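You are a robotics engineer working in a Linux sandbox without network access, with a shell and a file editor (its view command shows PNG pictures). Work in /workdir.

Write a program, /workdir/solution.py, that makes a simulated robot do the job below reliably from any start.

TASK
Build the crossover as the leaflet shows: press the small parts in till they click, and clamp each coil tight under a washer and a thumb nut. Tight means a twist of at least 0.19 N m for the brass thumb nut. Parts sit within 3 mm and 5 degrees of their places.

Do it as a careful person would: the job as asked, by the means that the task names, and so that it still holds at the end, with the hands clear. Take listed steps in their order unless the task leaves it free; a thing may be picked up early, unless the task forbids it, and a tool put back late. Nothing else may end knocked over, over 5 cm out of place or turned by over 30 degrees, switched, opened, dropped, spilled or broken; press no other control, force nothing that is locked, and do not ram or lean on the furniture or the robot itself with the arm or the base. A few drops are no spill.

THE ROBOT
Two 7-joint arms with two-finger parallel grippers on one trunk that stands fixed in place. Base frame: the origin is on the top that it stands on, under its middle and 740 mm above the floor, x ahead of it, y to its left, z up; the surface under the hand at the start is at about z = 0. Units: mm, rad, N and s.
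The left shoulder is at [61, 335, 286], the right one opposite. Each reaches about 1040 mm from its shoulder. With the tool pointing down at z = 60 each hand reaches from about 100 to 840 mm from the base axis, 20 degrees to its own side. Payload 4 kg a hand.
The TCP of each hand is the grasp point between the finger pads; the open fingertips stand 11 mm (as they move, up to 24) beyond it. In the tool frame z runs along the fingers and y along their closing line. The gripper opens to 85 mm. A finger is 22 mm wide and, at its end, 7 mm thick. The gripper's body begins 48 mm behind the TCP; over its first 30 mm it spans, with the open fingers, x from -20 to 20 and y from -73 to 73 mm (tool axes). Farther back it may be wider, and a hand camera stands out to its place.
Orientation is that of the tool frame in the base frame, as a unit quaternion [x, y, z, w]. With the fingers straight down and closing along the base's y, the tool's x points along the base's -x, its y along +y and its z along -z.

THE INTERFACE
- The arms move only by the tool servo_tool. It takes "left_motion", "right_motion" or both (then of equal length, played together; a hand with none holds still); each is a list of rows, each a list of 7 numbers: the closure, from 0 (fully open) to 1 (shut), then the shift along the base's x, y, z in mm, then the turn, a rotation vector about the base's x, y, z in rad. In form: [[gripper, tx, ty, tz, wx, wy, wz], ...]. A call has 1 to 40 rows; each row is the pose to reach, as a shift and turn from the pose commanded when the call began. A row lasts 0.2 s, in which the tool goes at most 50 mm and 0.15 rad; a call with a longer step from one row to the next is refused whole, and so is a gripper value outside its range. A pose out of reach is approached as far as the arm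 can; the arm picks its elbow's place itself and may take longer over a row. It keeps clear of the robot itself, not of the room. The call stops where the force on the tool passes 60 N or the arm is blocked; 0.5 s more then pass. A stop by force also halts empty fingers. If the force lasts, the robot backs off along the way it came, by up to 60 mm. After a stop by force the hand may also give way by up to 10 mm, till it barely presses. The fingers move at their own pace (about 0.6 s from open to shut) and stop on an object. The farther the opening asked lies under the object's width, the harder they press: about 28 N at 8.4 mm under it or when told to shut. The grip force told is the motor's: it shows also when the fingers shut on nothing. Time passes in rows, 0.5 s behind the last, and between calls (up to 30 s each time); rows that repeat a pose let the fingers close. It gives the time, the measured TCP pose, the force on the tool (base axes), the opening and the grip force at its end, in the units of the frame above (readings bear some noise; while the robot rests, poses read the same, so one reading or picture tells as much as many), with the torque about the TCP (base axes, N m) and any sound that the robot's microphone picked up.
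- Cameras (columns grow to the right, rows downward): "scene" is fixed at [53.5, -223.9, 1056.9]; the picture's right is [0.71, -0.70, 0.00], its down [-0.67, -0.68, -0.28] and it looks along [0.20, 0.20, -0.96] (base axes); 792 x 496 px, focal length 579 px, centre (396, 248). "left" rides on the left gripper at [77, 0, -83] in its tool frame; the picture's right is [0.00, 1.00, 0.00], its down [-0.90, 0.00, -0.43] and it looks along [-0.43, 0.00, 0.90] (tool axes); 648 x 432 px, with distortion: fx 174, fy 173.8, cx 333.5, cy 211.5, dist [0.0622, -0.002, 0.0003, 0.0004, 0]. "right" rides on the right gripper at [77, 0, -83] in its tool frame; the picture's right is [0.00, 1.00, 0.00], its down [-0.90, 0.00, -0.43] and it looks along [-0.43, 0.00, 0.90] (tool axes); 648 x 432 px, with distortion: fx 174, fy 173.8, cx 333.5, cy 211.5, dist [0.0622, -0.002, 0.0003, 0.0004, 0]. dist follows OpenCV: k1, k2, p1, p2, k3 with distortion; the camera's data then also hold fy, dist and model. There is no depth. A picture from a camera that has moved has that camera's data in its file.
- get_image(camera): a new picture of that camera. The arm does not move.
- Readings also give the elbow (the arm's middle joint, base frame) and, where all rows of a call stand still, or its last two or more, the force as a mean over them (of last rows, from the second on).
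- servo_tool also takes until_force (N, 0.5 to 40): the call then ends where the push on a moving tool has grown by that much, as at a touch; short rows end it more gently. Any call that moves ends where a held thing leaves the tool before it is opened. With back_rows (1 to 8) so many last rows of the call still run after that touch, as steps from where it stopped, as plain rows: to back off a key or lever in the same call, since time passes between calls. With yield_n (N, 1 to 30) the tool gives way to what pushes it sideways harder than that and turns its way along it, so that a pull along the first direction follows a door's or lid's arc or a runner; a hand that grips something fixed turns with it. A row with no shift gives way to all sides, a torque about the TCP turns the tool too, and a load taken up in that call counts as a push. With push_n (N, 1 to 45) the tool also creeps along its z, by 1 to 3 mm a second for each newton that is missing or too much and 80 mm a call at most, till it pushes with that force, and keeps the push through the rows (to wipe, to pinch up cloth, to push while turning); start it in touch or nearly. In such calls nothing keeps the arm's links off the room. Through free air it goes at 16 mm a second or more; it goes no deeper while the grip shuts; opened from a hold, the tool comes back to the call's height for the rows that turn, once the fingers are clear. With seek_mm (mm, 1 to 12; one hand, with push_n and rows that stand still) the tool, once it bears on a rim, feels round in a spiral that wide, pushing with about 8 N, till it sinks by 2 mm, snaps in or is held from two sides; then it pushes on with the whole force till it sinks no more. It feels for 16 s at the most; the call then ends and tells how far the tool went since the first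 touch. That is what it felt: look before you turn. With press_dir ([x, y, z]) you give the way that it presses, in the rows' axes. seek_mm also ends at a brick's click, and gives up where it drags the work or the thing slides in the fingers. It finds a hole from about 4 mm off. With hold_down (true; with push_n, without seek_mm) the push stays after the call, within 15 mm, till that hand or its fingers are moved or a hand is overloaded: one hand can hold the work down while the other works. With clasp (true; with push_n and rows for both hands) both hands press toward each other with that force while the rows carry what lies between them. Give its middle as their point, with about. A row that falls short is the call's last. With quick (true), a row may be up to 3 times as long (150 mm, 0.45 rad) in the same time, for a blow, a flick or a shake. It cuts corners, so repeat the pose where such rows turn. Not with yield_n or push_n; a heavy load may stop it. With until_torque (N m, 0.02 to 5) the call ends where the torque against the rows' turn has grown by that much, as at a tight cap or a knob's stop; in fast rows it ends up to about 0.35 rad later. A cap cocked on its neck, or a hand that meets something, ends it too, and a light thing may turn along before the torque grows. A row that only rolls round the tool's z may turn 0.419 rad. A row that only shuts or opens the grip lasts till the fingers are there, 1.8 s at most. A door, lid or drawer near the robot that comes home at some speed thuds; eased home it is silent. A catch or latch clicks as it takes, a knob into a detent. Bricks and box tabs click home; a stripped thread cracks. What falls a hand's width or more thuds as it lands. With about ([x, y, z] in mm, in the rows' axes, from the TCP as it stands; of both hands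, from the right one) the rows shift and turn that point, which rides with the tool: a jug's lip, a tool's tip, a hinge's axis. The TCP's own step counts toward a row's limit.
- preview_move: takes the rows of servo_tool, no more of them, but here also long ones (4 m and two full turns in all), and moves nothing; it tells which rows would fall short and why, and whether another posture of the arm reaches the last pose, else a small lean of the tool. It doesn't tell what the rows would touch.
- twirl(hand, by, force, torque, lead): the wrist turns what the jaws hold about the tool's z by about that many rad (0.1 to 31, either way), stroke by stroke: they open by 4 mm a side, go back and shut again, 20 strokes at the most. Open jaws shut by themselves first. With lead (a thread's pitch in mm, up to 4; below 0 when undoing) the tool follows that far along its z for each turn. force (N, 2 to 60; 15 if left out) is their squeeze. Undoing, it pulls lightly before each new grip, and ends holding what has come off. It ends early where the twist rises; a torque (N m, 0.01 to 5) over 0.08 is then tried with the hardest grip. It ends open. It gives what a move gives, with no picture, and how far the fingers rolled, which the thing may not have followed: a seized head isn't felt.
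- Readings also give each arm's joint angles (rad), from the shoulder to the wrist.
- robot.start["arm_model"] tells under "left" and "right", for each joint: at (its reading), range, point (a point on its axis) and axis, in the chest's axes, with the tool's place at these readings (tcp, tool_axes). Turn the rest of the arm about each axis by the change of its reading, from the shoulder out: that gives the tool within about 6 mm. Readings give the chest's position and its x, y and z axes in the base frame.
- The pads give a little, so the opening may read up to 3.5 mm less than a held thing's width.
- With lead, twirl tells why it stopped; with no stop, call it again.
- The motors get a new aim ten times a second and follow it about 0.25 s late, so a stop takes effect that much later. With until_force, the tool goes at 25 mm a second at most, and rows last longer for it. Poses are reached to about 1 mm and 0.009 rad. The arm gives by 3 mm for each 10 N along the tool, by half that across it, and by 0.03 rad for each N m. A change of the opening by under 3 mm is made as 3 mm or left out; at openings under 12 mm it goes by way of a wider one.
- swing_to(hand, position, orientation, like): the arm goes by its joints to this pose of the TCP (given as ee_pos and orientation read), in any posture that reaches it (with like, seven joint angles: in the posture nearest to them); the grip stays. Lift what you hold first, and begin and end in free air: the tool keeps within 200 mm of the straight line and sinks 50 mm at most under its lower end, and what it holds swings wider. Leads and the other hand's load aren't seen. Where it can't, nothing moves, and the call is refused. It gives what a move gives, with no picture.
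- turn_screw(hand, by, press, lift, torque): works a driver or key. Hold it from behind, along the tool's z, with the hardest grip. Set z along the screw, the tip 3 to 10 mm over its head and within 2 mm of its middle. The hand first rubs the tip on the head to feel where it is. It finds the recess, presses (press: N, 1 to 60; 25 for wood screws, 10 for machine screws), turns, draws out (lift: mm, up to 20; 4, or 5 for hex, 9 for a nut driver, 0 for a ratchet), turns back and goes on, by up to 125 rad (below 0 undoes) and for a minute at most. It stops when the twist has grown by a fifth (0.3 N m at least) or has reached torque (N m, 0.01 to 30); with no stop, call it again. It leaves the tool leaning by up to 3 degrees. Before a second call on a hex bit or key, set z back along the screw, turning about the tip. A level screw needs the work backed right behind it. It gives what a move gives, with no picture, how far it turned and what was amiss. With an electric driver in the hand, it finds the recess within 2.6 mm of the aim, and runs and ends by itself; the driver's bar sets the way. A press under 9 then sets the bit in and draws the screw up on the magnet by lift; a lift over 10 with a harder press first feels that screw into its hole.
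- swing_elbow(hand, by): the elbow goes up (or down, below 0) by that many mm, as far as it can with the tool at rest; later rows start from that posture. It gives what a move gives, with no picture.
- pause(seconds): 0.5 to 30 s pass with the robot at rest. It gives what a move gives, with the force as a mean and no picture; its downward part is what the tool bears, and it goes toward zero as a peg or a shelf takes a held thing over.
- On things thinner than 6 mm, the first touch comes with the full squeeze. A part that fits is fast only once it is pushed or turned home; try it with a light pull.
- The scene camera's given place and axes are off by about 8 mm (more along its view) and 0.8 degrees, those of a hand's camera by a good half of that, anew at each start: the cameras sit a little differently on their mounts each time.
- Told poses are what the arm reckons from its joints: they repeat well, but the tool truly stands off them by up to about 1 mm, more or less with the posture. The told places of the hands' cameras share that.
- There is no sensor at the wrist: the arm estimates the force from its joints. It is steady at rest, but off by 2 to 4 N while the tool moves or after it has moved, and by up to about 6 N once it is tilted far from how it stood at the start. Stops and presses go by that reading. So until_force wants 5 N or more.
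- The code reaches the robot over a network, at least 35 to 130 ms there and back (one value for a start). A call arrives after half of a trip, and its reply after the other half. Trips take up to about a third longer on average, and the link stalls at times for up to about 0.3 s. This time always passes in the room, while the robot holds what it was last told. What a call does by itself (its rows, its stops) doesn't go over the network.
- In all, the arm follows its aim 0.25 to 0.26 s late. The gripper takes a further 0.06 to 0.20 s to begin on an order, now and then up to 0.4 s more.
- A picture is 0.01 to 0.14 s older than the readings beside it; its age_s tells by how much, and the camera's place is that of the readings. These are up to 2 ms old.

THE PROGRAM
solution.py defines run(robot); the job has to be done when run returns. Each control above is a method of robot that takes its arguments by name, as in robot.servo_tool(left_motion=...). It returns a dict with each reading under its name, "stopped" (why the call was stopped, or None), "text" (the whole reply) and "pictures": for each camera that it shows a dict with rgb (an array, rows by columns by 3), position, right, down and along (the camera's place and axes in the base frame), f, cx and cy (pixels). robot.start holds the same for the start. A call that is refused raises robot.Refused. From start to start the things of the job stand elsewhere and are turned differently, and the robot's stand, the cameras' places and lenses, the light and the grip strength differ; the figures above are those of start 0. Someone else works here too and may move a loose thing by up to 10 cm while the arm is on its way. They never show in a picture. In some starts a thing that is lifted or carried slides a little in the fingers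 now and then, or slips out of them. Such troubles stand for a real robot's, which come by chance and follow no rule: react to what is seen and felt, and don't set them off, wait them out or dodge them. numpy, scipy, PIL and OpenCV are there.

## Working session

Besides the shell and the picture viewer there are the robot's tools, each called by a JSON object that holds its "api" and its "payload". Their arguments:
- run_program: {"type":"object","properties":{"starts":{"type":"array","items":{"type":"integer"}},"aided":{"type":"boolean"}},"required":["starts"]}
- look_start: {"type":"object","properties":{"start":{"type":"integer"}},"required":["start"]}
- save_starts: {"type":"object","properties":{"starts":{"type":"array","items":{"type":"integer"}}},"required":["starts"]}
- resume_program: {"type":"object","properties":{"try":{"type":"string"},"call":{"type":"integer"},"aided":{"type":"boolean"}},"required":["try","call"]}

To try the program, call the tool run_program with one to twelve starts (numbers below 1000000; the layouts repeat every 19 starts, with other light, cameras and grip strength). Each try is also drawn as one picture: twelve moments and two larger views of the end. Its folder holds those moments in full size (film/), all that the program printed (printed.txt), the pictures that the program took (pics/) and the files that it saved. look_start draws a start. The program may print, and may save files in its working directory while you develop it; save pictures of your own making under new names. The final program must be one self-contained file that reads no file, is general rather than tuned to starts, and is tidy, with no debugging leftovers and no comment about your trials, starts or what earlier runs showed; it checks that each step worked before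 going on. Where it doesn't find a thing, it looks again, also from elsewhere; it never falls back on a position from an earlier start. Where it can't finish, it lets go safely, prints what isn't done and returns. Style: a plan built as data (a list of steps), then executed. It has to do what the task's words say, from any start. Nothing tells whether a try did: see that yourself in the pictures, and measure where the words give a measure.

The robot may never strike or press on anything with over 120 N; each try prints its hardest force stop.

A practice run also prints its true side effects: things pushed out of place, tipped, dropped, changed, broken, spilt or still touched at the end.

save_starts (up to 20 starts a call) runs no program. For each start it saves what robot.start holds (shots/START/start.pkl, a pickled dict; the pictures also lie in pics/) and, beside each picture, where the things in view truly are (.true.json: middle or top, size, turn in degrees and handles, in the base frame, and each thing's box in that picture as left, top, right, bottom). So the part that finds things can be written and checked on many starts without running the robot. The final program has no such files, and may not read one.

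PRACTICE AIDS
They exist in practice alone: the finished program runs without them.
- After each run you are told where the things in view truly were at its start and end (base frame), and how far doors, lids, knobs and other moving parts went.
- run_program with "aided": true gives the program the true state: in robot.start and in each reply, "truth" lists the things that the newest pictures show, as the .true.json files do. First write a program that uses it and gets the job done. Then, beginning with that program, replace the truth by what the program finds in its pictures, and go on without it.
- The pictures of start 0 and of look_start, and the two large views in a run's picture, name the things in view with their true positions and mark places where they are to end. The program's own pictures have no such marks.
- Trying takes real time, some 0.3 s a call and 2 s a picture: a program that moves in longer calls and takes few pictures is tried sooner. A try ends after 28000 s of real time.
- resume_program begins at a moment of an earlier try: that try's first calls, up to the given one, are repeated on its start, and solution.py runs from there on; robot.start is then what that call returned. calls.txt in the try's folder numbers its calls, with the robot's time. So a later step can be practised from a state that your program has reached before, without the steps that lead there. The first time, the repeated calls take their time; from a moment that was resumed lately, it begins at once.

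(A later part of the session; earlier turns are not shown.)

{"api": "run_program", "payload": {"starts": [148,149,150,151,152,153,154,155,156,157,158,159]}}

```text
start 148: the program ran to its end; ended at 1400 s after 559 calls; force stops 0; side effects: none; picture: runs/049_start148/film.png
truly, at the start (base frame, mm): large copper coil middle [360.0, 285.0, 13.0], turned 71.0 degrees; nylon clamp washer middle [211.0, 252.0, 4.0], turned 127.0 degrees; small copper coil middle [333.0, 454.0, 10.0], turned 3.0 degrees; nylon clamp washer middle [274.0, 115.0, 4.0], turned -8.0 degrees; brass thumb nut middle [495.0, 349.0, 8.0], turned 65.0 degrees; brass thumb nut middle [284.0, 250.0, 8.0], turned -54.0 degrees; red capacitor middle [285.0, -298.0, 20.0], turned 91.0 degrees; yellow capacitor middle [229.0, -234.0, 10.0], turned -17.0 degrees; blue capacitor middle [519.0, -193.0, 8.0], turned 107.0 degrees; cartridge fuse middle [463.0, -267.0, 18.0], turned 10.0 degrees; ceramic resistor middle [482.0, -104.0, 7.0], turned 171.0 degrees; ceramic resistor middle [225.0, -9.0, 7.0], turned -169.0 degrees; terminal plug middle [593.0, -287.0, 8.0], turned 118.0 degrees; terminal plug middle [143.0, -127.0, 8.0], turned -158.0 degrees; leaflet middle [639.0, 86.0, 133.0], turned -89.0 degrees; crossover board middle [390.0, 70.0, 27.0], turned -90.0 degrees
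truly, at the end (base frame, mm): large copper coil middle [428.0, 150.0, 25.0], turned 1.0 degrees; nylon clamp washer middle [434.0, -12.0, 36.0], turned -165.0 degrees; small copper coil middle [434.0, -11.0, 22.0], turned -20.0 degrees; nylon clamp washer middle [428.0, 151.0, 42.0], turned 14.0 degrees; brass thumb nut middle [434.0, -11.0, 47.0], turned -30.0 degrees; brass thumb nut middle [428.0, 151.0, 53.0], turned -61.0 degrees; red capacitor middle [448.0, 70.0, 29.0], turned 90.0 degrees; yellow capacitor middle [402.0, 71.0, 26.0], turned -90.0 degrees; blue capacitor middle [361.0, 71.0, 24.0], turned 90.0 degrees; cartridge fuse middle [332.0, -11.0, 22.0], turned 90.0 degrees; ceramic resistor middle [378.0, -11.0, 25.0], turned 90.0 degrees; ceramic resistor middle [369.0, 151.0, 24.0], turned -90.0 degrees; terminal plug middle [323.0, 71.0, 26.0], turned -90.0 degrees; terminal plug middle [326.0, 150.0, 26.0], turned -90.0 degrees; deflector board middle [340.0, -494.0, 50.0], turned 0.0 degrees; mortised side panel middle [390.0, -720.0, 8.0], turned -90.0 degrees
R2: the part has fallen off its fitting
The crossover is built.

start 149: the program ran to its end; ended at 1255 s after 471 calls; force stops 0; side effects: none; picture: runs/049_start149/film.png
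truly, at the start (base frame, mm): large copper coil middle [409.0, 328.0, 13.0], turned 80.0 degrees; nylon clamp washer middle [270.0, 250.0, 4.0], turned -131.0 degrees; small copper coil middle [360.0, 149.0, 10.0], turned -18.0 degrees; nylon clamp washer middle [172.0, 79.0, 4.0], turned -57.0 degrees; brass thumb nut middle [153.0, 133.0, 8.0], turned -38.0 degrees; red capacitor middle [195.0, -239.0, 13.0], turned -70.0 degrees; yellow capacitor middle [353.0, -414.0, 10.0], turned 113.0 degrees; blue capacitor middle [466.0, -400.0, 8.0], turned -120.0 degrees; cartridge fuse middle [290.0, -345.0, 18.0], turned -155.0 degrees; ceramic resistor middle [106.0, -62.0, 7.0], turned -109.0 degrees; ceramic resistor middle [513.0, -318.0, 7.0], turned -17.0 degrees; terminal plug middle [216.0, -79.0, 8.0], turned -135.0 degrees; terminal plug middle [297.0, -204.0, 8.0], turned 12.0 degrees; leaflet middle [591.0, -2.0, 133.0], turned -89.0 degrees; crossover board middle [340.0, -30.0, 27.0], turned -90.0 degrees; spine board middle [340.0, -486.0, 50.0], turned 0.0 degrees
truly, at the end (base frame, mm): large copper coil middle [378.0, 49.0, 25.0], turned 35.0 degrees; nylon clamp washer middle [383.0, -112.0, 36.0], turned -63.0 degrees; small copper coil middle [383.0, -112.0, 22.0], turned -40.0 degrees; nylon clamp washer middle [378.0, 50.0, 42.0], turned -34.0 degrees; brass thumb nut middle [378.0, 50.0, 53.0], turned -44.0 degrees; brass thumb nut middle [384.0, -112.0, 47.0], turned -108.0 degrees; red capacitor middle [398.0, -31.0, 29.0], turned -90.0 degrees; yellow capacitor middle [352.0, -30.0, 26.0], turned 90.0 degrees; blue capacitor middle [311.0, -29.0, 24.0], turned 90.0 degrees; cartridge fuse middle [282.0, -113.0, 22.0], turned 90.0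 degrees; ceramic resistor middle [319.0, 50.0, 24.0], turned 90.0 degrees; ceramic resistor middle [328.0, -112.0, 25.0], turned -90.0 degrees; terminal plug middle [276.0, 50.0, 26.0], turned -90.0 degrees; terminal plug middle [273.0, -30.0, 26.0], turned -90.0 degrees; deflector board middle [290.0, -594.0, 50.0], turned 0.0 degrees; tall thumb nut middle [399.0, 782.0, 79.0], turned -90.0 degrees
The crossover is built.

start 150: the program ran to its end; ended at 1345 s after 524 calls; force stops 0; side effects: none; picture: runs/049_start150/film.png
truly, at the start (base frame, mm): large copper coil middle [473.0, 301.0, 13.0], turned -67.0 degrees; nylon clamp washer middle [320.0, 453.0, 4.0], turned 99.0 degrees; small copper coil middle [423.0, 392.0, 10.0], turned -94.0 degrees; nylon clamp washer middle [277.0, 240.0, 4.0], turned -30.0 degrees; brass thumb nut middle [266.0, 409.0, 8.0], turned -14.0 degrees; brass thumb nut middle [157.0, 147.0, 8.0], turned 79.0 degrees; red capacitor middle [200.0, -281.0, 13.0], turned 57.0 degrees; yellow capacitor middle [225.0, 74.0, 10.0], turned -78.0 degrees; blue capacitor middle [320.0, -130.0, 20.0], turned -129.0 degrees; cartridge fuse middle [167.0, -151.0, 6.0], turned 63.0 degrees; ceramic resistor middle [411.0, -100.0, 7.0], turned -9.0 degrees; ceramic resistor middle [383.0, -316.0, 7.0], turned 148.0 degrees; terminal plug middle [546.0, -273.0, 8.0], turned -82.0 degrees; terminal plug middle [169.0, -73.0, 8.0], turned -49.0 degrees; leaflet middle [578.0, 4.0, 133.0], turned -86.0 degrees; crossover board middle [340.0, 70.0, 27.0], turned -90.0 degrees
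truly, at the end (base frame, mm): large copper coil middle [379.0, 150.0, 25.0], turned -90.0 degrees; nylon clamp washer middle [384.0, -12.0, 36.0], turned 8.0 degrees; small copper coil middle [384.0, -13.0, 22.0], turned -117.0 degrees; nylon clamp washer middle [379.0, 150.0, 42.0], turned 82.0 degrees; brass thumb nut middle [384.0, -12.0, 47.0], turned 28.0 degrees; brass thumb nut middle [378.0, 150.0, 53.0], turned 143.0 degrees; red capacitor middle [398.0, 69.0, 29.0], turned 90.0 degrees; yellow capacitor middle [352.0, 70.0, 26.0], turned -90.0 degrees; blue capacitor middle [311.0, 71.0, 24.0], turned -90.0 degrees; cartridge fuse middle [282.0, -13.0, 22.0], turned 90.0 degrees; ceramic resistor middle [319.0, 150.0, 24.0], turned -90.0 degrees; ceramic resistor middle [328.0, -12.0, 24.0], turned 90.0 degrees; terminal plug middle [276.0, 150.0, 26.0], turned -90.0 degrees; terminal plug middle [273.0, 70.0, 26.0], turned -90.0 degrees; deflector board middle [290.0, -494.0, 50.0], turned 0.0 degrees; beech brace post middle [410.0, -494.0, 50.0], turned 90.0 degrees
15 uF: the red capacitor slipped out of the fingers
15 uF: the red capacitor slipped out of the fingers
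The crossover is built.

start 151: the program ran to its end; ended at 1044 s after 401 calls; force stops 0; side effects: none; picture: runs/049_start151/film.png
truly, at the start (base frame, mm): large copper coil middle [534.0, 337.0, 13.0], turned -177.0 degrees; nylon clamp washer middle [369.0, 240.0, 4.0], turned -98.0 degrees; small copper coil middle [287.0, 200.0, 10.0], turned 139.0 degrees; nylon clamp washer middle [432.0, 310.0, 4.0], turned -119.0 degrees; brass thumb nut middle [203.0, -35.0, 8.0], turned -79.0 degrees; brass thumb nut middle [402.0, 191.0, 8.0], turned -34.0 degrees; red capacitor middle [444.0, -262.0, 25.0], turned -154.0 degrees; yellow capacitor middle [367.0, -363.0, 10.0], turned 171.0 degrees; blue capacitor middle [563.0, -326.0, 8.0], turned -158.0 degrees; cartridge fuse middle [219.0, -79.0, 6.0], turned -3.0 degrees; ceramic resistor middle [110.0, -155.0, 7.0], turned 23.0 degrees; ceramic resistor middle [199.0, -174.0, 7.0], turned 106.0 degrees; terminal plug middle [569.0, -382.0, 8.0], turned -173.0 degrees; terminal plug middle [558.0, -240.0, 8.0], turned 139.0 degrees; crossover board middle [390.0, 20.0, 27.0], turned -90.0 degrees; leaflet middle [617.0, 14.0, 133.0], turned -85.0 degrees
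truly, at the end (base frame, mm): large copper coil middle [428.0, 100.0, 25.0], turned 161.0 degrees; nylon clamp washer middle [428.0, 99.0, 42.0], turned -97.0 degrees; small copper coil middle [433.0, -63.0, 22.0], turned 120.0 degrees; nylon clamp washer middle [433.0, -63.0, 36.0], turned -120.0 degrees; brass thumb nut middle [434.0, -62.0, 47.0], turned -44.0 degrees; brass thumb nut middle [428.0, 100.0, 53.0], turned -66.0 degrees; red capacitor middle [448.0, 21.0, 29.0], turned -90.0 degrees; yellow capacitor middle [402.0, 20.0, 26.0], turned -90.0 degrees; blue capacitor middle [361.0, 21.0, 24.0], turned -90.0 degrees; cartridge fuse middle [332.0, -61.0, 22.0], turned 90.0 degrees; ceramic resistor middle [378.0, -62.0, 25.0], turned -90.0 degrees; ceramic resistor middle [369.0, 100.0, 24.0], turned -90.0 degrees; terminal plug middle [326.0, 100.0, 26.0], turned -90.0 degrees; terminal plug middle [323.0, 20.0, 26.0], turned -90.0 degrees; deflector board middle [340.0, -544.0, 50.0], turned 0.0 degrees; long divider middle [390.0, -508.0, 50.0], turned 0.0 degrees
The crossover is built.

start 152: the program ran to its end; ended at 1198 s after 472 calls; force stops 0; side effects: none; picture: runs/049_start152/film.png
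truly, at the start (base frame, mm): large copper coil middle [207.0, 44.0, 13.0], turned 41.0 degrees; nylon clamp washer middle [429.0, 192.0, 4.0], turned -27.0 degrees; small copper coil middle [531.0, 335.0, 10.0], turned 8.0 degrees; nylon clamp washer middle [197.0, 178.0, 4.0], turned -165.0 degrees; brass thumb nut middle [485.0, 184.0, 8.0], turned 79.0 degrees; brass thumb nut middle [311.0, 302.0, 8.0], turned 37.0 degrees; red capacitor middle [482.0, -258.0, 25.0], turned -42.0 degrees; yellow capacitor middle [265.0, -360.0, 10.0], turned -149.0 degrees; blue capacitor middle [543.0, -306.0, 8.0], turned -144.0 degrees; cartridge fuse middle [226.0, -199.0, 6.0], turned -132.0 degrees; ceramic resistor middle [410.0, -376.0, 7.0], turned -151.0 degrees; ceramic resistor middle [131.0, -104.0, 7.0], turned -11.0 degrees; terminal plug middle [241.0, -134.0, 8.0], turned -97.0 degrees; terminal plug middle [416.0, -154.0, 8.0], turned 99.0 degrees; leaflet middle [640.0, 27.0, 133.0], turned -89.0 degrees; spine board middle [390.0, -436.0, 50.0], turned 0.0 degrees
truly, at the end (base frame, mm): large copper coil middle [427.0, 100.0, 25.0], turned 18.0 degrees; nylon clamp washer middle [427.0, 100.0, 42.0], turned -28.0 degrees; small copper coil middle [433.0, -62.0, 22.0], turned -15.0 degrees; nylon clamp washer middle [433.0, -63.0, 36.0], turned -98.0 degrees; brass thumb nut middle [428.0, 100.0, 53.0], turned -34.0 degrees; brass thumb nut middle [434.0, -62.0, 47.0], turned 80.0 degrees; red capacitor middle [448.0, 21.0, 29.0], turned -90.0 degrees; yellow capacitor middle [402.0, 20.0, 26.0], turned -90.0 degrees; blue capacitor middle [361.0, 21.0, 24.0], turned -90.0 degrees; cartridge fuse middle [332.0, -63.0, 22.0], turned 90.0 degrees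; ceramic resistor middle [369.0, 100.0, 24.0], turned -90.0 degrees; ceramic resistor middle [378.0, -62.0, 24.0], turned -90.0 degrees; terminal plug middle [326.0, 100.0, 26.0], turned 90.0 degrees; terminal plug middle [323.0, 20.0, 26.0], turned -90.0 degrees; deflector board middle [340.0, -544.0, 50.0], turned 0.0 degrees; long divider middle [390.0, -508.0, 50.0], turned 0.0 degrees
The crossover is built.

start 153: the program ran to its end; ended at 1226 s after 455 calls; force stops 0; side effects: none; picture: runs/049_start153/film.png
truly, at the start (base frame, mm): large copper coil middle [573.0, 322.0, 13.0], turned 1.0 degrees; nylon clamp washer middle [283.0, 225.0, 4.0], turned -78.0 degrees; small copper coil middle [181.0, 238.0, 10.0], turned 122.0 degrees; nylon clamp washer middle [245.0, 37.0, 4.0], turned -25.0 degrees; brass thumb nut middle [395.0, 263.0, 8.0], turned -106.0 degrees; brass thumb nut middle [319.0, 292.0, 8.0], turned 85.0 degrees; red capacitor middle [306.0, -365.0, 13.0], turned -52.0 degrees; yellow capacitor middle [396.0, -314.0, 22.0], turned -177.0 degrees; blue capacitor middle [210.0, -73.0, 8.0], turned 83.0 degrees; cartridge fuse middle [169.0, 91.0, 6.0], turned 129.0 degrees; ceramic resistor middle [369.0, -387.0, 7.0], turned -100.0 degrees; ceramic resistor middle [172.0, -183.0, 7.0], turned -140.0 degrees; terminal plug middle [172.0, -283.0, 8.0], turned -18.0 degrees; terminal plug middle [250.0, -107.0, 8.0], turned 179.0 degrees; crossover board middle [390.0, 20.0, 27.0], turned -90.0 degrees; leaflet middle [633.0, 0.0, 133.0], turned -90.0 degrees
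truly, at the end (base frame, mm): large copper coil middle [428.0, 101.0, 25.0], turned 114.0 degrees; nylon clamp washer middle [428.0, 100.0, 42.0], turned -56.0 degrees; small copper coil middle [434.0, -62.0, 22.0], turned -172.0 degrees; nylon clamp washer middle [434.0, -62.0, 36.0], turned -116.0 degrees; brass thumb nut middle [428.0, 100.0, 53.0], turned -130.0 degrees; brass thumb nut middle [434.0, -62.0, 47.0], turned 128.0 degrees; red capacitor middle [448.0, 19.0, 29.0], turned 90.0 degrees; yellow capacitor middle [402.0, 20.0, 26.0], turned -90.0 degrees; blue capacitor middle [361.0, 21.0, 24.0], turned 90.0 degrees; cartridge fuse middle [332.0, -62.0, 22.0], turned -90.0 degrees; ceramic resistor middle [378.0, -62.0, 24.0], turned -90.0 degrees; ceramic resistor middle [369.0, 100.0, 24.0], turned -90.0 degrees; terminal plug middle [323.0, 20.0, 26.0], turned 90.0 degrees; terminal plug middle [326.0, 100.0, 26.0], turned -90.0 degrees; deflector board middle [340.0, -544.0, 50.0], turned 0.0 degrees; long divider middle [390.0, -508.0, 50.0], turned 0.0 degrees
The crossover is built.

start 154: the program ran to its end; ended at 1307 s after 506 calls; force stops 0; side effects: none; picture: runs/049_start154/film.png
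truly, at the start (base frame, mm): large copper coil middle [429.0, 313.0, 13.0], turned -39.0 degrees; nylon clamp washer middle [200.0, 248.0, 4.0], turned 100.0 degrees; small copper coil middle [563.0, 438.0, 10.0], turned -21.0 degrees; nylon clamp washer middle [266.0, 404.0, 4.0], turned -149.0 degrees; brass thumb nut middle [319.0, 371.0, 8.0], turned 130.0 degrees; brass thumb nut middle [204.0, 316.0, 8.0], turned 74.0 degrees; red capacitor middle [395.0, -23.0, 13.0], turned 1.0 degrees; yellow capacitor middle [217.0, -163.0, 10.0], turned 170.0 degrees; blue capacitor middle [262.0, 158.0, 8.0], turned 18.0 degrees; cartridge fuse middle [201.0, -42.0, 6.0], turned 19.0 degrees; ceramic resistor middle [574.0, -242.0, 7.0], turned -167.0 degrees; ceramic resistor middle [262.0, -288.0, 7.0], turned 128.0 degrees; terminal plug middle [335.0, -273.0, 8.0], turned -109.0 degrees; terminal plug middle [612.0, -104.0, 8.0], turned 47.0 degrees; leaflet middle [627.0, 155.0, 133.0], turned -91.0 degrees; spine board middle [390.0, -336.0, 50.0], turned 0.0 degrees
truly, at the end (base frame, mm): large copper coil middle [428.0, 199.0, 25.0], turned -62.0 degrees; nylon clamp washer middle [427.0, 199.0, 42.0], turned -170.0 degrees; small copper coil middle [434.0, 37.0, 22.0], turned 24.0 degrees; nylon clamp washer middle [433.0, 37.0, 36.0], turned -150.0 degrees; brass thumb nut middle [428.0, 200.0, 53.0], turned 58.0 degrees; brass thumb nut middle [434.0, 38.0, 47.0], turned 131.0 degrees; red capacitor middle [448.0, 119.0, 29.0], turned -90.0 degrees; yellow capacitor middle [402.0, 120.0, 26.0], turned 90.0 degrees; blue capacitor middle [361.0, 121.0, 24.0], turned 90.0 degrees; cartridge fuse middle [332.0, 39.0, 22.0], turned 90.0 degrees; ceramic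 resistor middle [369.0, 200.0, 24.0], turned 90.0 degrees; ceramic resistor middle [378.0, 38.0, 24.0], turned -90.0 degrees; terminal plug middle [326.0, 200.0, 26.0], turned -90.0 degrees; terminal plug middle [323.0, 120.0, 26.0], turned -90.0 degrees; mortised side panel middle [390.0, -670.0, 8.0], turned -90.0 degrees; deflector board middle [340.0, -444.0, 50.0], turned 0.0 degrees
The crossover is built.

start 155: the program ran to its end; ended at 1350 s after 506 calls; force stops 0; side effects: none; picture: runs/049_start155/film.png
truly, at the start (base frame, mm): large copper coil middle [499.0, 393.0, 13.0], turned -94.0 degrees; nylon clamp washer middle [461.0, 17.0, 4.0], turned 84.0 degrees; small copper coil middle [321.0, 242.0, 10.0], turned -39.0 degrees; nylon clamp washer middle [317.0, 403.0, 4.0], turned -49.0 degrees; brass thumb nut middle [149.0, 258.0, 8.0], turned 72.0 degrees; brass thumb nut middle [403.0, 336.0, 8.0], turned -141.0 degrees; red capacitor middle [431.0, -85.0, 13.0], turned -177.0 degrees; yellow capacitor middle [217.0, 79.0, 10.0], turned 40.0 degrees; blue capacitor middle [287.0, -176.0, 20.0], turned 117.0 degrees; cartridge fuse middle [458.0, 181.0, 6.0], turned 124.0 degrees; ceramic resistor middle [391.0, -306.0, 7.0], turned -10.0 degrees; ceramic resistor middle [164.0, -35.0, 7.0], turned -21.0 degrees; terminal plug middle [128.0, -250.0, 8.0], turned -109.0 degrees; terminal plug middle [566.0, -181.0, 8.0], turned 120.0 degrees; leaflet middle [589.0, 70.0, 133.0], turned -90.0 degrees; crossover board middle [340.0, 70.0, 27.0], turned -90.0 degrees
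truly, at the end (base frame, mm): large copper coil middle [378.0, 150.0, 25.0], turned -116.0 degrees; nylon clamp washer middle [378.0, 150.0, 42.0], turned 174.0 degrees; small copper coil middle [383.0, -12.0, 22.0], turned -62.0 degrees; nylon clamp washer middle [383.0, -12.0, 36.0], turned -49.0 degrees; brass thumb nut middle [384.0, -12.0, 47.0], turned 137.0 degrees; brass thumb nut middle [378.0, 150.0, 53.0], turned -166.0 degrees; red capacitor middle [398.0, 69.0, 29.0], turned -90.0 degrees; yellow capacitor middle [352.0, 70.0, 26.0], turned 90.0 degrees; blue capacitor middle [311.0, 71.0, 24.0], turned -90.0 degrees; cartridge fuse middle [282.0, -13.0, 22.0], turned 90.0 degrees; ceramic resistor middle [328.0, -12.0, 25.0], turned -90.0 degrees; ceramic resistor middle [319.0, 150.0, 24.0], turned -90.0 degrees; terminal plug middle [273.0, 70.0, 26.0], turned -90.0 degrees; terminal plug middle [276.0, 150.0, 26.0], turned -90.0 degrees; deflector board middle [290.0, -494.0, 50.0], turned 0.0 degrees; beech brace post middle [410.0, -494.0, 50.0], turned 90.0 degrees
The crossover is built.

start 156: the program ran to its end; ended at 1127 s after 443 calls; force stops 0; side effects: none; picture: runs/049_start156/film.png
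truly, at the start (base frame, mm): large copper coil middle [333.0, 247.0, 13.0], turned 89.0 degrees; nylon clamp washer middle [432.0, 355.0, 4.0], turned -145.0 degrees; small copper coil middle [321.0, 337.0, 10.0], turned -169.0 degrees; nylon clamp washer middle [471.0, 306.0, 4.0], turned -2.0 degrees; brass thumb nut middle [267.0, -25.0, 8.0], turned 23.0 degrees; brass thumb nut middle [408.0, 199.0, 8.0], turned -81.0 degrees; red capacitor middle [543.0, -326.0, 13.0], turned 84.0 degrees; yellow capacitor middle [206.0, -135.0, 10.0], turned -76.0 degrees; blue capacitor middle [573.0, -282.0, 8.0], turned 170.0 degrees; cartridge fuse middle [186.0, -264.0, 6.0], turned -7.0 degrees; ceramic resistor middle [478.0, -146.0, 7.0], turned -99.0 degrees; ceramic resistor middle [523.0, -244.0, 7.0], turned -98.0 degrees; terminal plug middle [389.0, -139.0, 8.0], turned 149.0 degrees; terminal plug middle [561.0, -395.0, 8.0], turned 122.0 degrees; spine board middle [390.0, -436.0, 50.0], turned 0.0 degrees; leaflet middle [639.0, 29.0, 133.0], turned -89.0 degrees
truly, at the end (base frame, mm): large copper coil middle [428.0, 100.0, 25.0], turned 21.0 degrees; nylon clamp washer middle [434.0, -62.0, 36.0], turned -146.0 degrees; small copper coil middle [434.0, -62.0, 22.0], turned 168.0 degrees; nylon clamp washer middle [428.0, 100.0, 42.0], turned -2.0 degrees; brass thumb nut middle [434.0, -62.0, 47.0], turned 152.0 degrees; brass thumb nut middle [428.0, 100.0, 53.0], turned -111.0 degrees; red capacitor middle [448.0, 21.0, 29.0], turned 90.0 degrees; yellow capacitor middle [402.0, 20.0, 26.0], turned -90.0 degrees; blue capacitor middle [361.0, 21.0, 24.0], turned -90.0 degrees; cartridge fuse middle [332.0, -62.0, 22.0], turned -90.0 degrees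; ceramic resistor middle [369.0, 101.0, 24.0], turned 90.0 degrees; ceramic resistor middle [378.0, -62.0, 25.0], turned -90.0 degrees; terminal plug middle [326.0, 100.0, 26.0], turned -90.0 degrees; terminal plug middle [323.0, 21.0, 26.0], turned -90.0 degrees; deflector board middle [340.0, -544.0, 50.0], turned 0.0 degrees; long divider middle [390.0, -508.0, 50.0], turned 0.0 degrees
The crossover is built.

start 157: the program ran to its end; ended at 1206 s after 459 calls; force stops 0; side effects: none; picture: runs/049_start157/film.png
truly, at the start (base frame, mm): large copper coil middle [239.0, 112.0, 13.0], turned -73.0 degrees; nylon clamp washer middle [232.0, 201.0, 4.0], turned 65.0 degrees; small copper coil middle [151.0, 332.0, 10.0], turned -115.0 degrees; nylon clamp washer middle [605.0, 296.0, 4.0], turned 127.0 degrees; brass thumb nut middle [259.0, 292.0, 8.0], turned 76.0 degrees; brass thumb nut middle [233.0, 346.0, 8.0], turned -163.0 degrees; red capacitor middle [258.0, 3.0, 13.0], turned -120.0 degrees; yellow capacitor middle [445.0, -274.0, 22.0], turned 83.0 degrees; blue capacitor middle [537.0, -302.0, 8.0], turned -156.0 degrees; cartridge fuse middle [355.0, -318.0, 18.0], turned -2.0 degrees; ceramic resistor middle [147.0, -219.0, 7.0], turned 135.0 degrees; ceramic resistor middle [221.0, -254.0, 7.0], turned 110.0 degrees; terminal plug middle [303.0, -373.0, 8.0], turned -42.0 degrees; terminal plug middle [246.0, -121.0, 8.0], turned -89.0 degrees; spine board middle [390.0, -436.0, 50.0], turned 0.0 degrees; end board middle [390.0, -472.0, 50.0], turned 0.0 degrees
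truly, at the end (base frame, mm): large copper coil middle [428.0, 100.0, 25.0], turned -141.0 degrees; nylon clamp washer middle [428.0, 100.0, 42.0], turned 88.0 degrees; small copper coil middle [434.0, -62.0, 22.0], turned -25.0 degrees; nylon clamp washer middle [434.0, -62.0, 36.0], turned -8.0 degrees; brass thumb nut middle [428.0, 100.0, 53.0], turned 141.0 degrees; brass thumb nut middle [434.0, -62.0, 47.0], turned 17.0 degrees; red capacitor middle [448.0, 21.0, 29.0], turned -90.0 degrees; yellow capacitor middle [402.0, 20.0, 26.0], turned 90.0 degrees; blue capacitor middle [361.0, 21.0, 24.0], turned -90.0 degrees; cartridge fuse middle [332.0, -61.0, 22.0], turned 90.0 degrees; ceramic resistor middle [378.0, -62.0, 25.0], turned 90.0 degrees; ceramic resistor middle [369.0, 101.0, 24.0], turned -90.0 degrees; terminal plug middle [323.0, 21.0, 26.0], turned -90.0 degrees; terminal plug middle [326.0, 101.0, 26.0], turned 90.0 degrees; deflector board middle [340.0, -544.0, 50.0], turned 0.0 degrees; long divider middle [390.0, -508.0, 50.0], turned 0.0 degrees
The crossover is built.

start 158: the program ran to its end; ended at 1415 s after 563 calls; force stops 0; side effects: none; picture: runs/049_start158/film.png
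truly, at the start (base frame, mm): large copper coil middle [403.0, 394.0, 13.0], turned 5.0 degrees; nylon clamp washer middle [419.0, 318.0, 4.0], turned -166.0 degrees; small copper coil middle [296.0, 310.0, 10.0], turned -159.0 degrees; nylon clamp washer middle [246.0, -20.0, 4.0], turned 83.0 degrees; brass thumb nut middle [109.0, 227.0, 8.0], turned 145.0 degrees; brass thumb nut middle [298.0, 189.0, 8.0], turned 138.0 degrees; red capacitor middle [470.0, -370.0, 13.0], turned 65.0 degrees; yellow capacitor middle [463.0, -273.0, 22.0], turned 139.0 degrees; blue capacitor middle [248.0, -72.0, 8.0], turned -62.0 degrees; cartridge fuse middle [338.0, -249.0, 18.0], turned -165.0 degrees; ceramic resistor middle [211.0, -336.0, 7.0], turned 92.0 degrees; ceramic resistor middle [247.0, -150.0, 7.0], turned 93.0 degrees; terminal plug middle [181.0, -180.0, 8.0], turned 4.0 degrees; terminal plug middle [296.0, -345.0, 8.0], turned -53.0 degrees; leaflet middle [617.0, 40.0, 133.0], turned -87.0 degrees; spine board middle [390.0, -436.0, 50.0], turned 0.0 degrees
truly, at the end (base frame, mm): large copper coil middle [428.0, 100.0, 25.0], turned -39.0 degrees; nylon clamp washer middle [427.0, 100.0, 42.0], turned 127.0 degrees; small copper coil middle [434.0, -61.0, 22.0], turned -91.0 degrees; nylon clamp washer middle [433.0, -62.0, 36.0], turned 60.0 degrees; brass thumb nut middle [434.0, -62.0, 47.0], turned -172.0 degrees; brass thumb nut middle [428.0, 100.0, 53.0], turned 132.0 degrees; red capacitor middle [448.0, 21.0, 29.0], turned 90.0 degrees; yellow capacitor middle [402.0, 20.0, 26.0], turned -90.0 degrees; blue capacitor middle [361.0, 21.0, 24.0], turned -90.0 degrees; cartridge fuse middle [332.0, -61.0, 22.0], turned -90.0 degrees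; ceramic resistor middle [378.0, -62.0, 24.0], turned -90.0 degrees; ceramic resistor middle [369.0, 100.0, 25.0], turned 90.0 degrees; terminal plug middle [326.0, 101.0, 26.0], turned -90.0 degrees; terminal plug middle [323.0, 20.0, 26.0], turned 90.0 degrees; deflector board middle [340.0, -544.0, 50.0], turned 0.0 degrees; long divider middle [390.0, -508.0, 50.0], turned 0.0 degrees
R1: there is no way to bring the resistor to R1
OUT: the terminal plug slipped out of the fingers
The crossover is built.

start 159: the program ran to its end; ended at 1357 s after 534 calls; force stops 0; side effects: none; picture: runs/049_start159/film.png
truly, at the start (base frame, mm): large copper coil middle [252.0, 63.0, 13.0], turned -59.0 degrees; nylon clamp washer middle [305.0, 384.0, 4.0], turned -145.0 degrees; small copper coil middle [309.0, 201.0, 10.0], turned 149.0 degrees; nylon clamp washer middle [177.0, 325.0, 4.0], turned 163.0 degrees; brass thumb nut middle [474.0, 316.0, 8.0], turned -99.0 degrees; brass thumb nut middle [449.0, 215.0, 8.0], turned 137.0 degrees; red capacitor middle [430.0, -355.0, 13.0], turned 150.0 degrees; yellow capacitor middle [479.0, -285.0, 22.0], turned -94.0 degrees; blue capacitor middle [447.0, -224.0, 20.0], turned 179.0 degrees; cartridge fuse middle [374.0, -144.0, 6.0], turned -117.0 degrees; ceramic resistor middle [173.0, -313.0, 7.0], turned 20.0 degrees; ceramic resistor middle [76.0, -130.0, 7.0], turned 88.0 degrees; terminal plug middle [574.0, -372.0, 8.0], turned 48.0 degrees; terminal plug middle [604.0, -231.0, 8.0], turned 131.0 degrees; leaflet middle [635.0, 32.0, 133.0], turned -92.0 degrees; beech brace post middle [460.0, -544.0, 50.0], turned 90.0 degrees
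truly, at the end (base frame, mm): large copper coil middle [429.0, 100.0, 25.0], turned -81.0 degrees; nylon clamp washer middle [429.0, 100.0, 42.0], turned -32.0 degrees; small copper coil middle [433.0, -62.0, 22.0], turned 126.0 degrees; nylon clamp washer middle [433.0, -62.0, 36.0], turned 162.0 degrees; brass thumb nut middle [434.0, -62.0, 47.0], turned 30.0 degrees; brass thumb nut middle [428.0, 100.0, 53.0], turned 40.0 degrees; red capacitor middle [448.0, 19.0, 29.0], turned -90.0 degrees; yellow capacitor middle [402.0, 20.0, 26.0], turned -90.0 degrees; blue capacitor middle [361.0, 21.0, 24.0], turned -90.0 degrees; cartridge fuse middle [332.0, -61.0, 22.0], turned -90.0 degrees; ceramic resistor middle [378.0, -62.0, 24.0], turned -90.0 degrees; ceramic resistor middle [369.0, 100.0, 24.0], turned -90.0 degrees; terminal plug middle [323.0, 20.0, 26.0], turned -90.0 degrees; terminal plug middle [326.0, 101.0, 26.0], turned -90.0 degrees; deflector board middle [340.0, -544.0, 50.0], turned 0.0 degrees; long divider middle [390.0, -508.0, 50.0], turned 0.0 degrees
R2: the fingers didn't get the resistor squarely
OUT: the terminal plug slipped out of the fingers
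The crossover is built.
```

```bash
cd /workdir && ls runs/049_start148 && ls runs/049_start148/film && grep -n -i "twirl\|torque" runs/049_start148/calls.txt | head -20 && cat runs/049_start148/printed.txt
```

```text
calls.txt
film
film.png
pics
printed.txt
solution.py
00_0s.png
01_46s.png
02_92s.png
03_146s.png
04_214s.png
05_297s.png
06_456s.png
07_631s.png
08_824s.png
09_963s.png
10_1170s.png
11_1400s.png
506:506 1038.7 s twirl
508:508 1111.4 s twirl
510:510 1161.9 s twirl
542:542 1266.5 s twirl
544:544 1339.1 s twirl
546:546 1379.2 s twirl
R2: the part has fallen off its fitting
The crossover is built.
```

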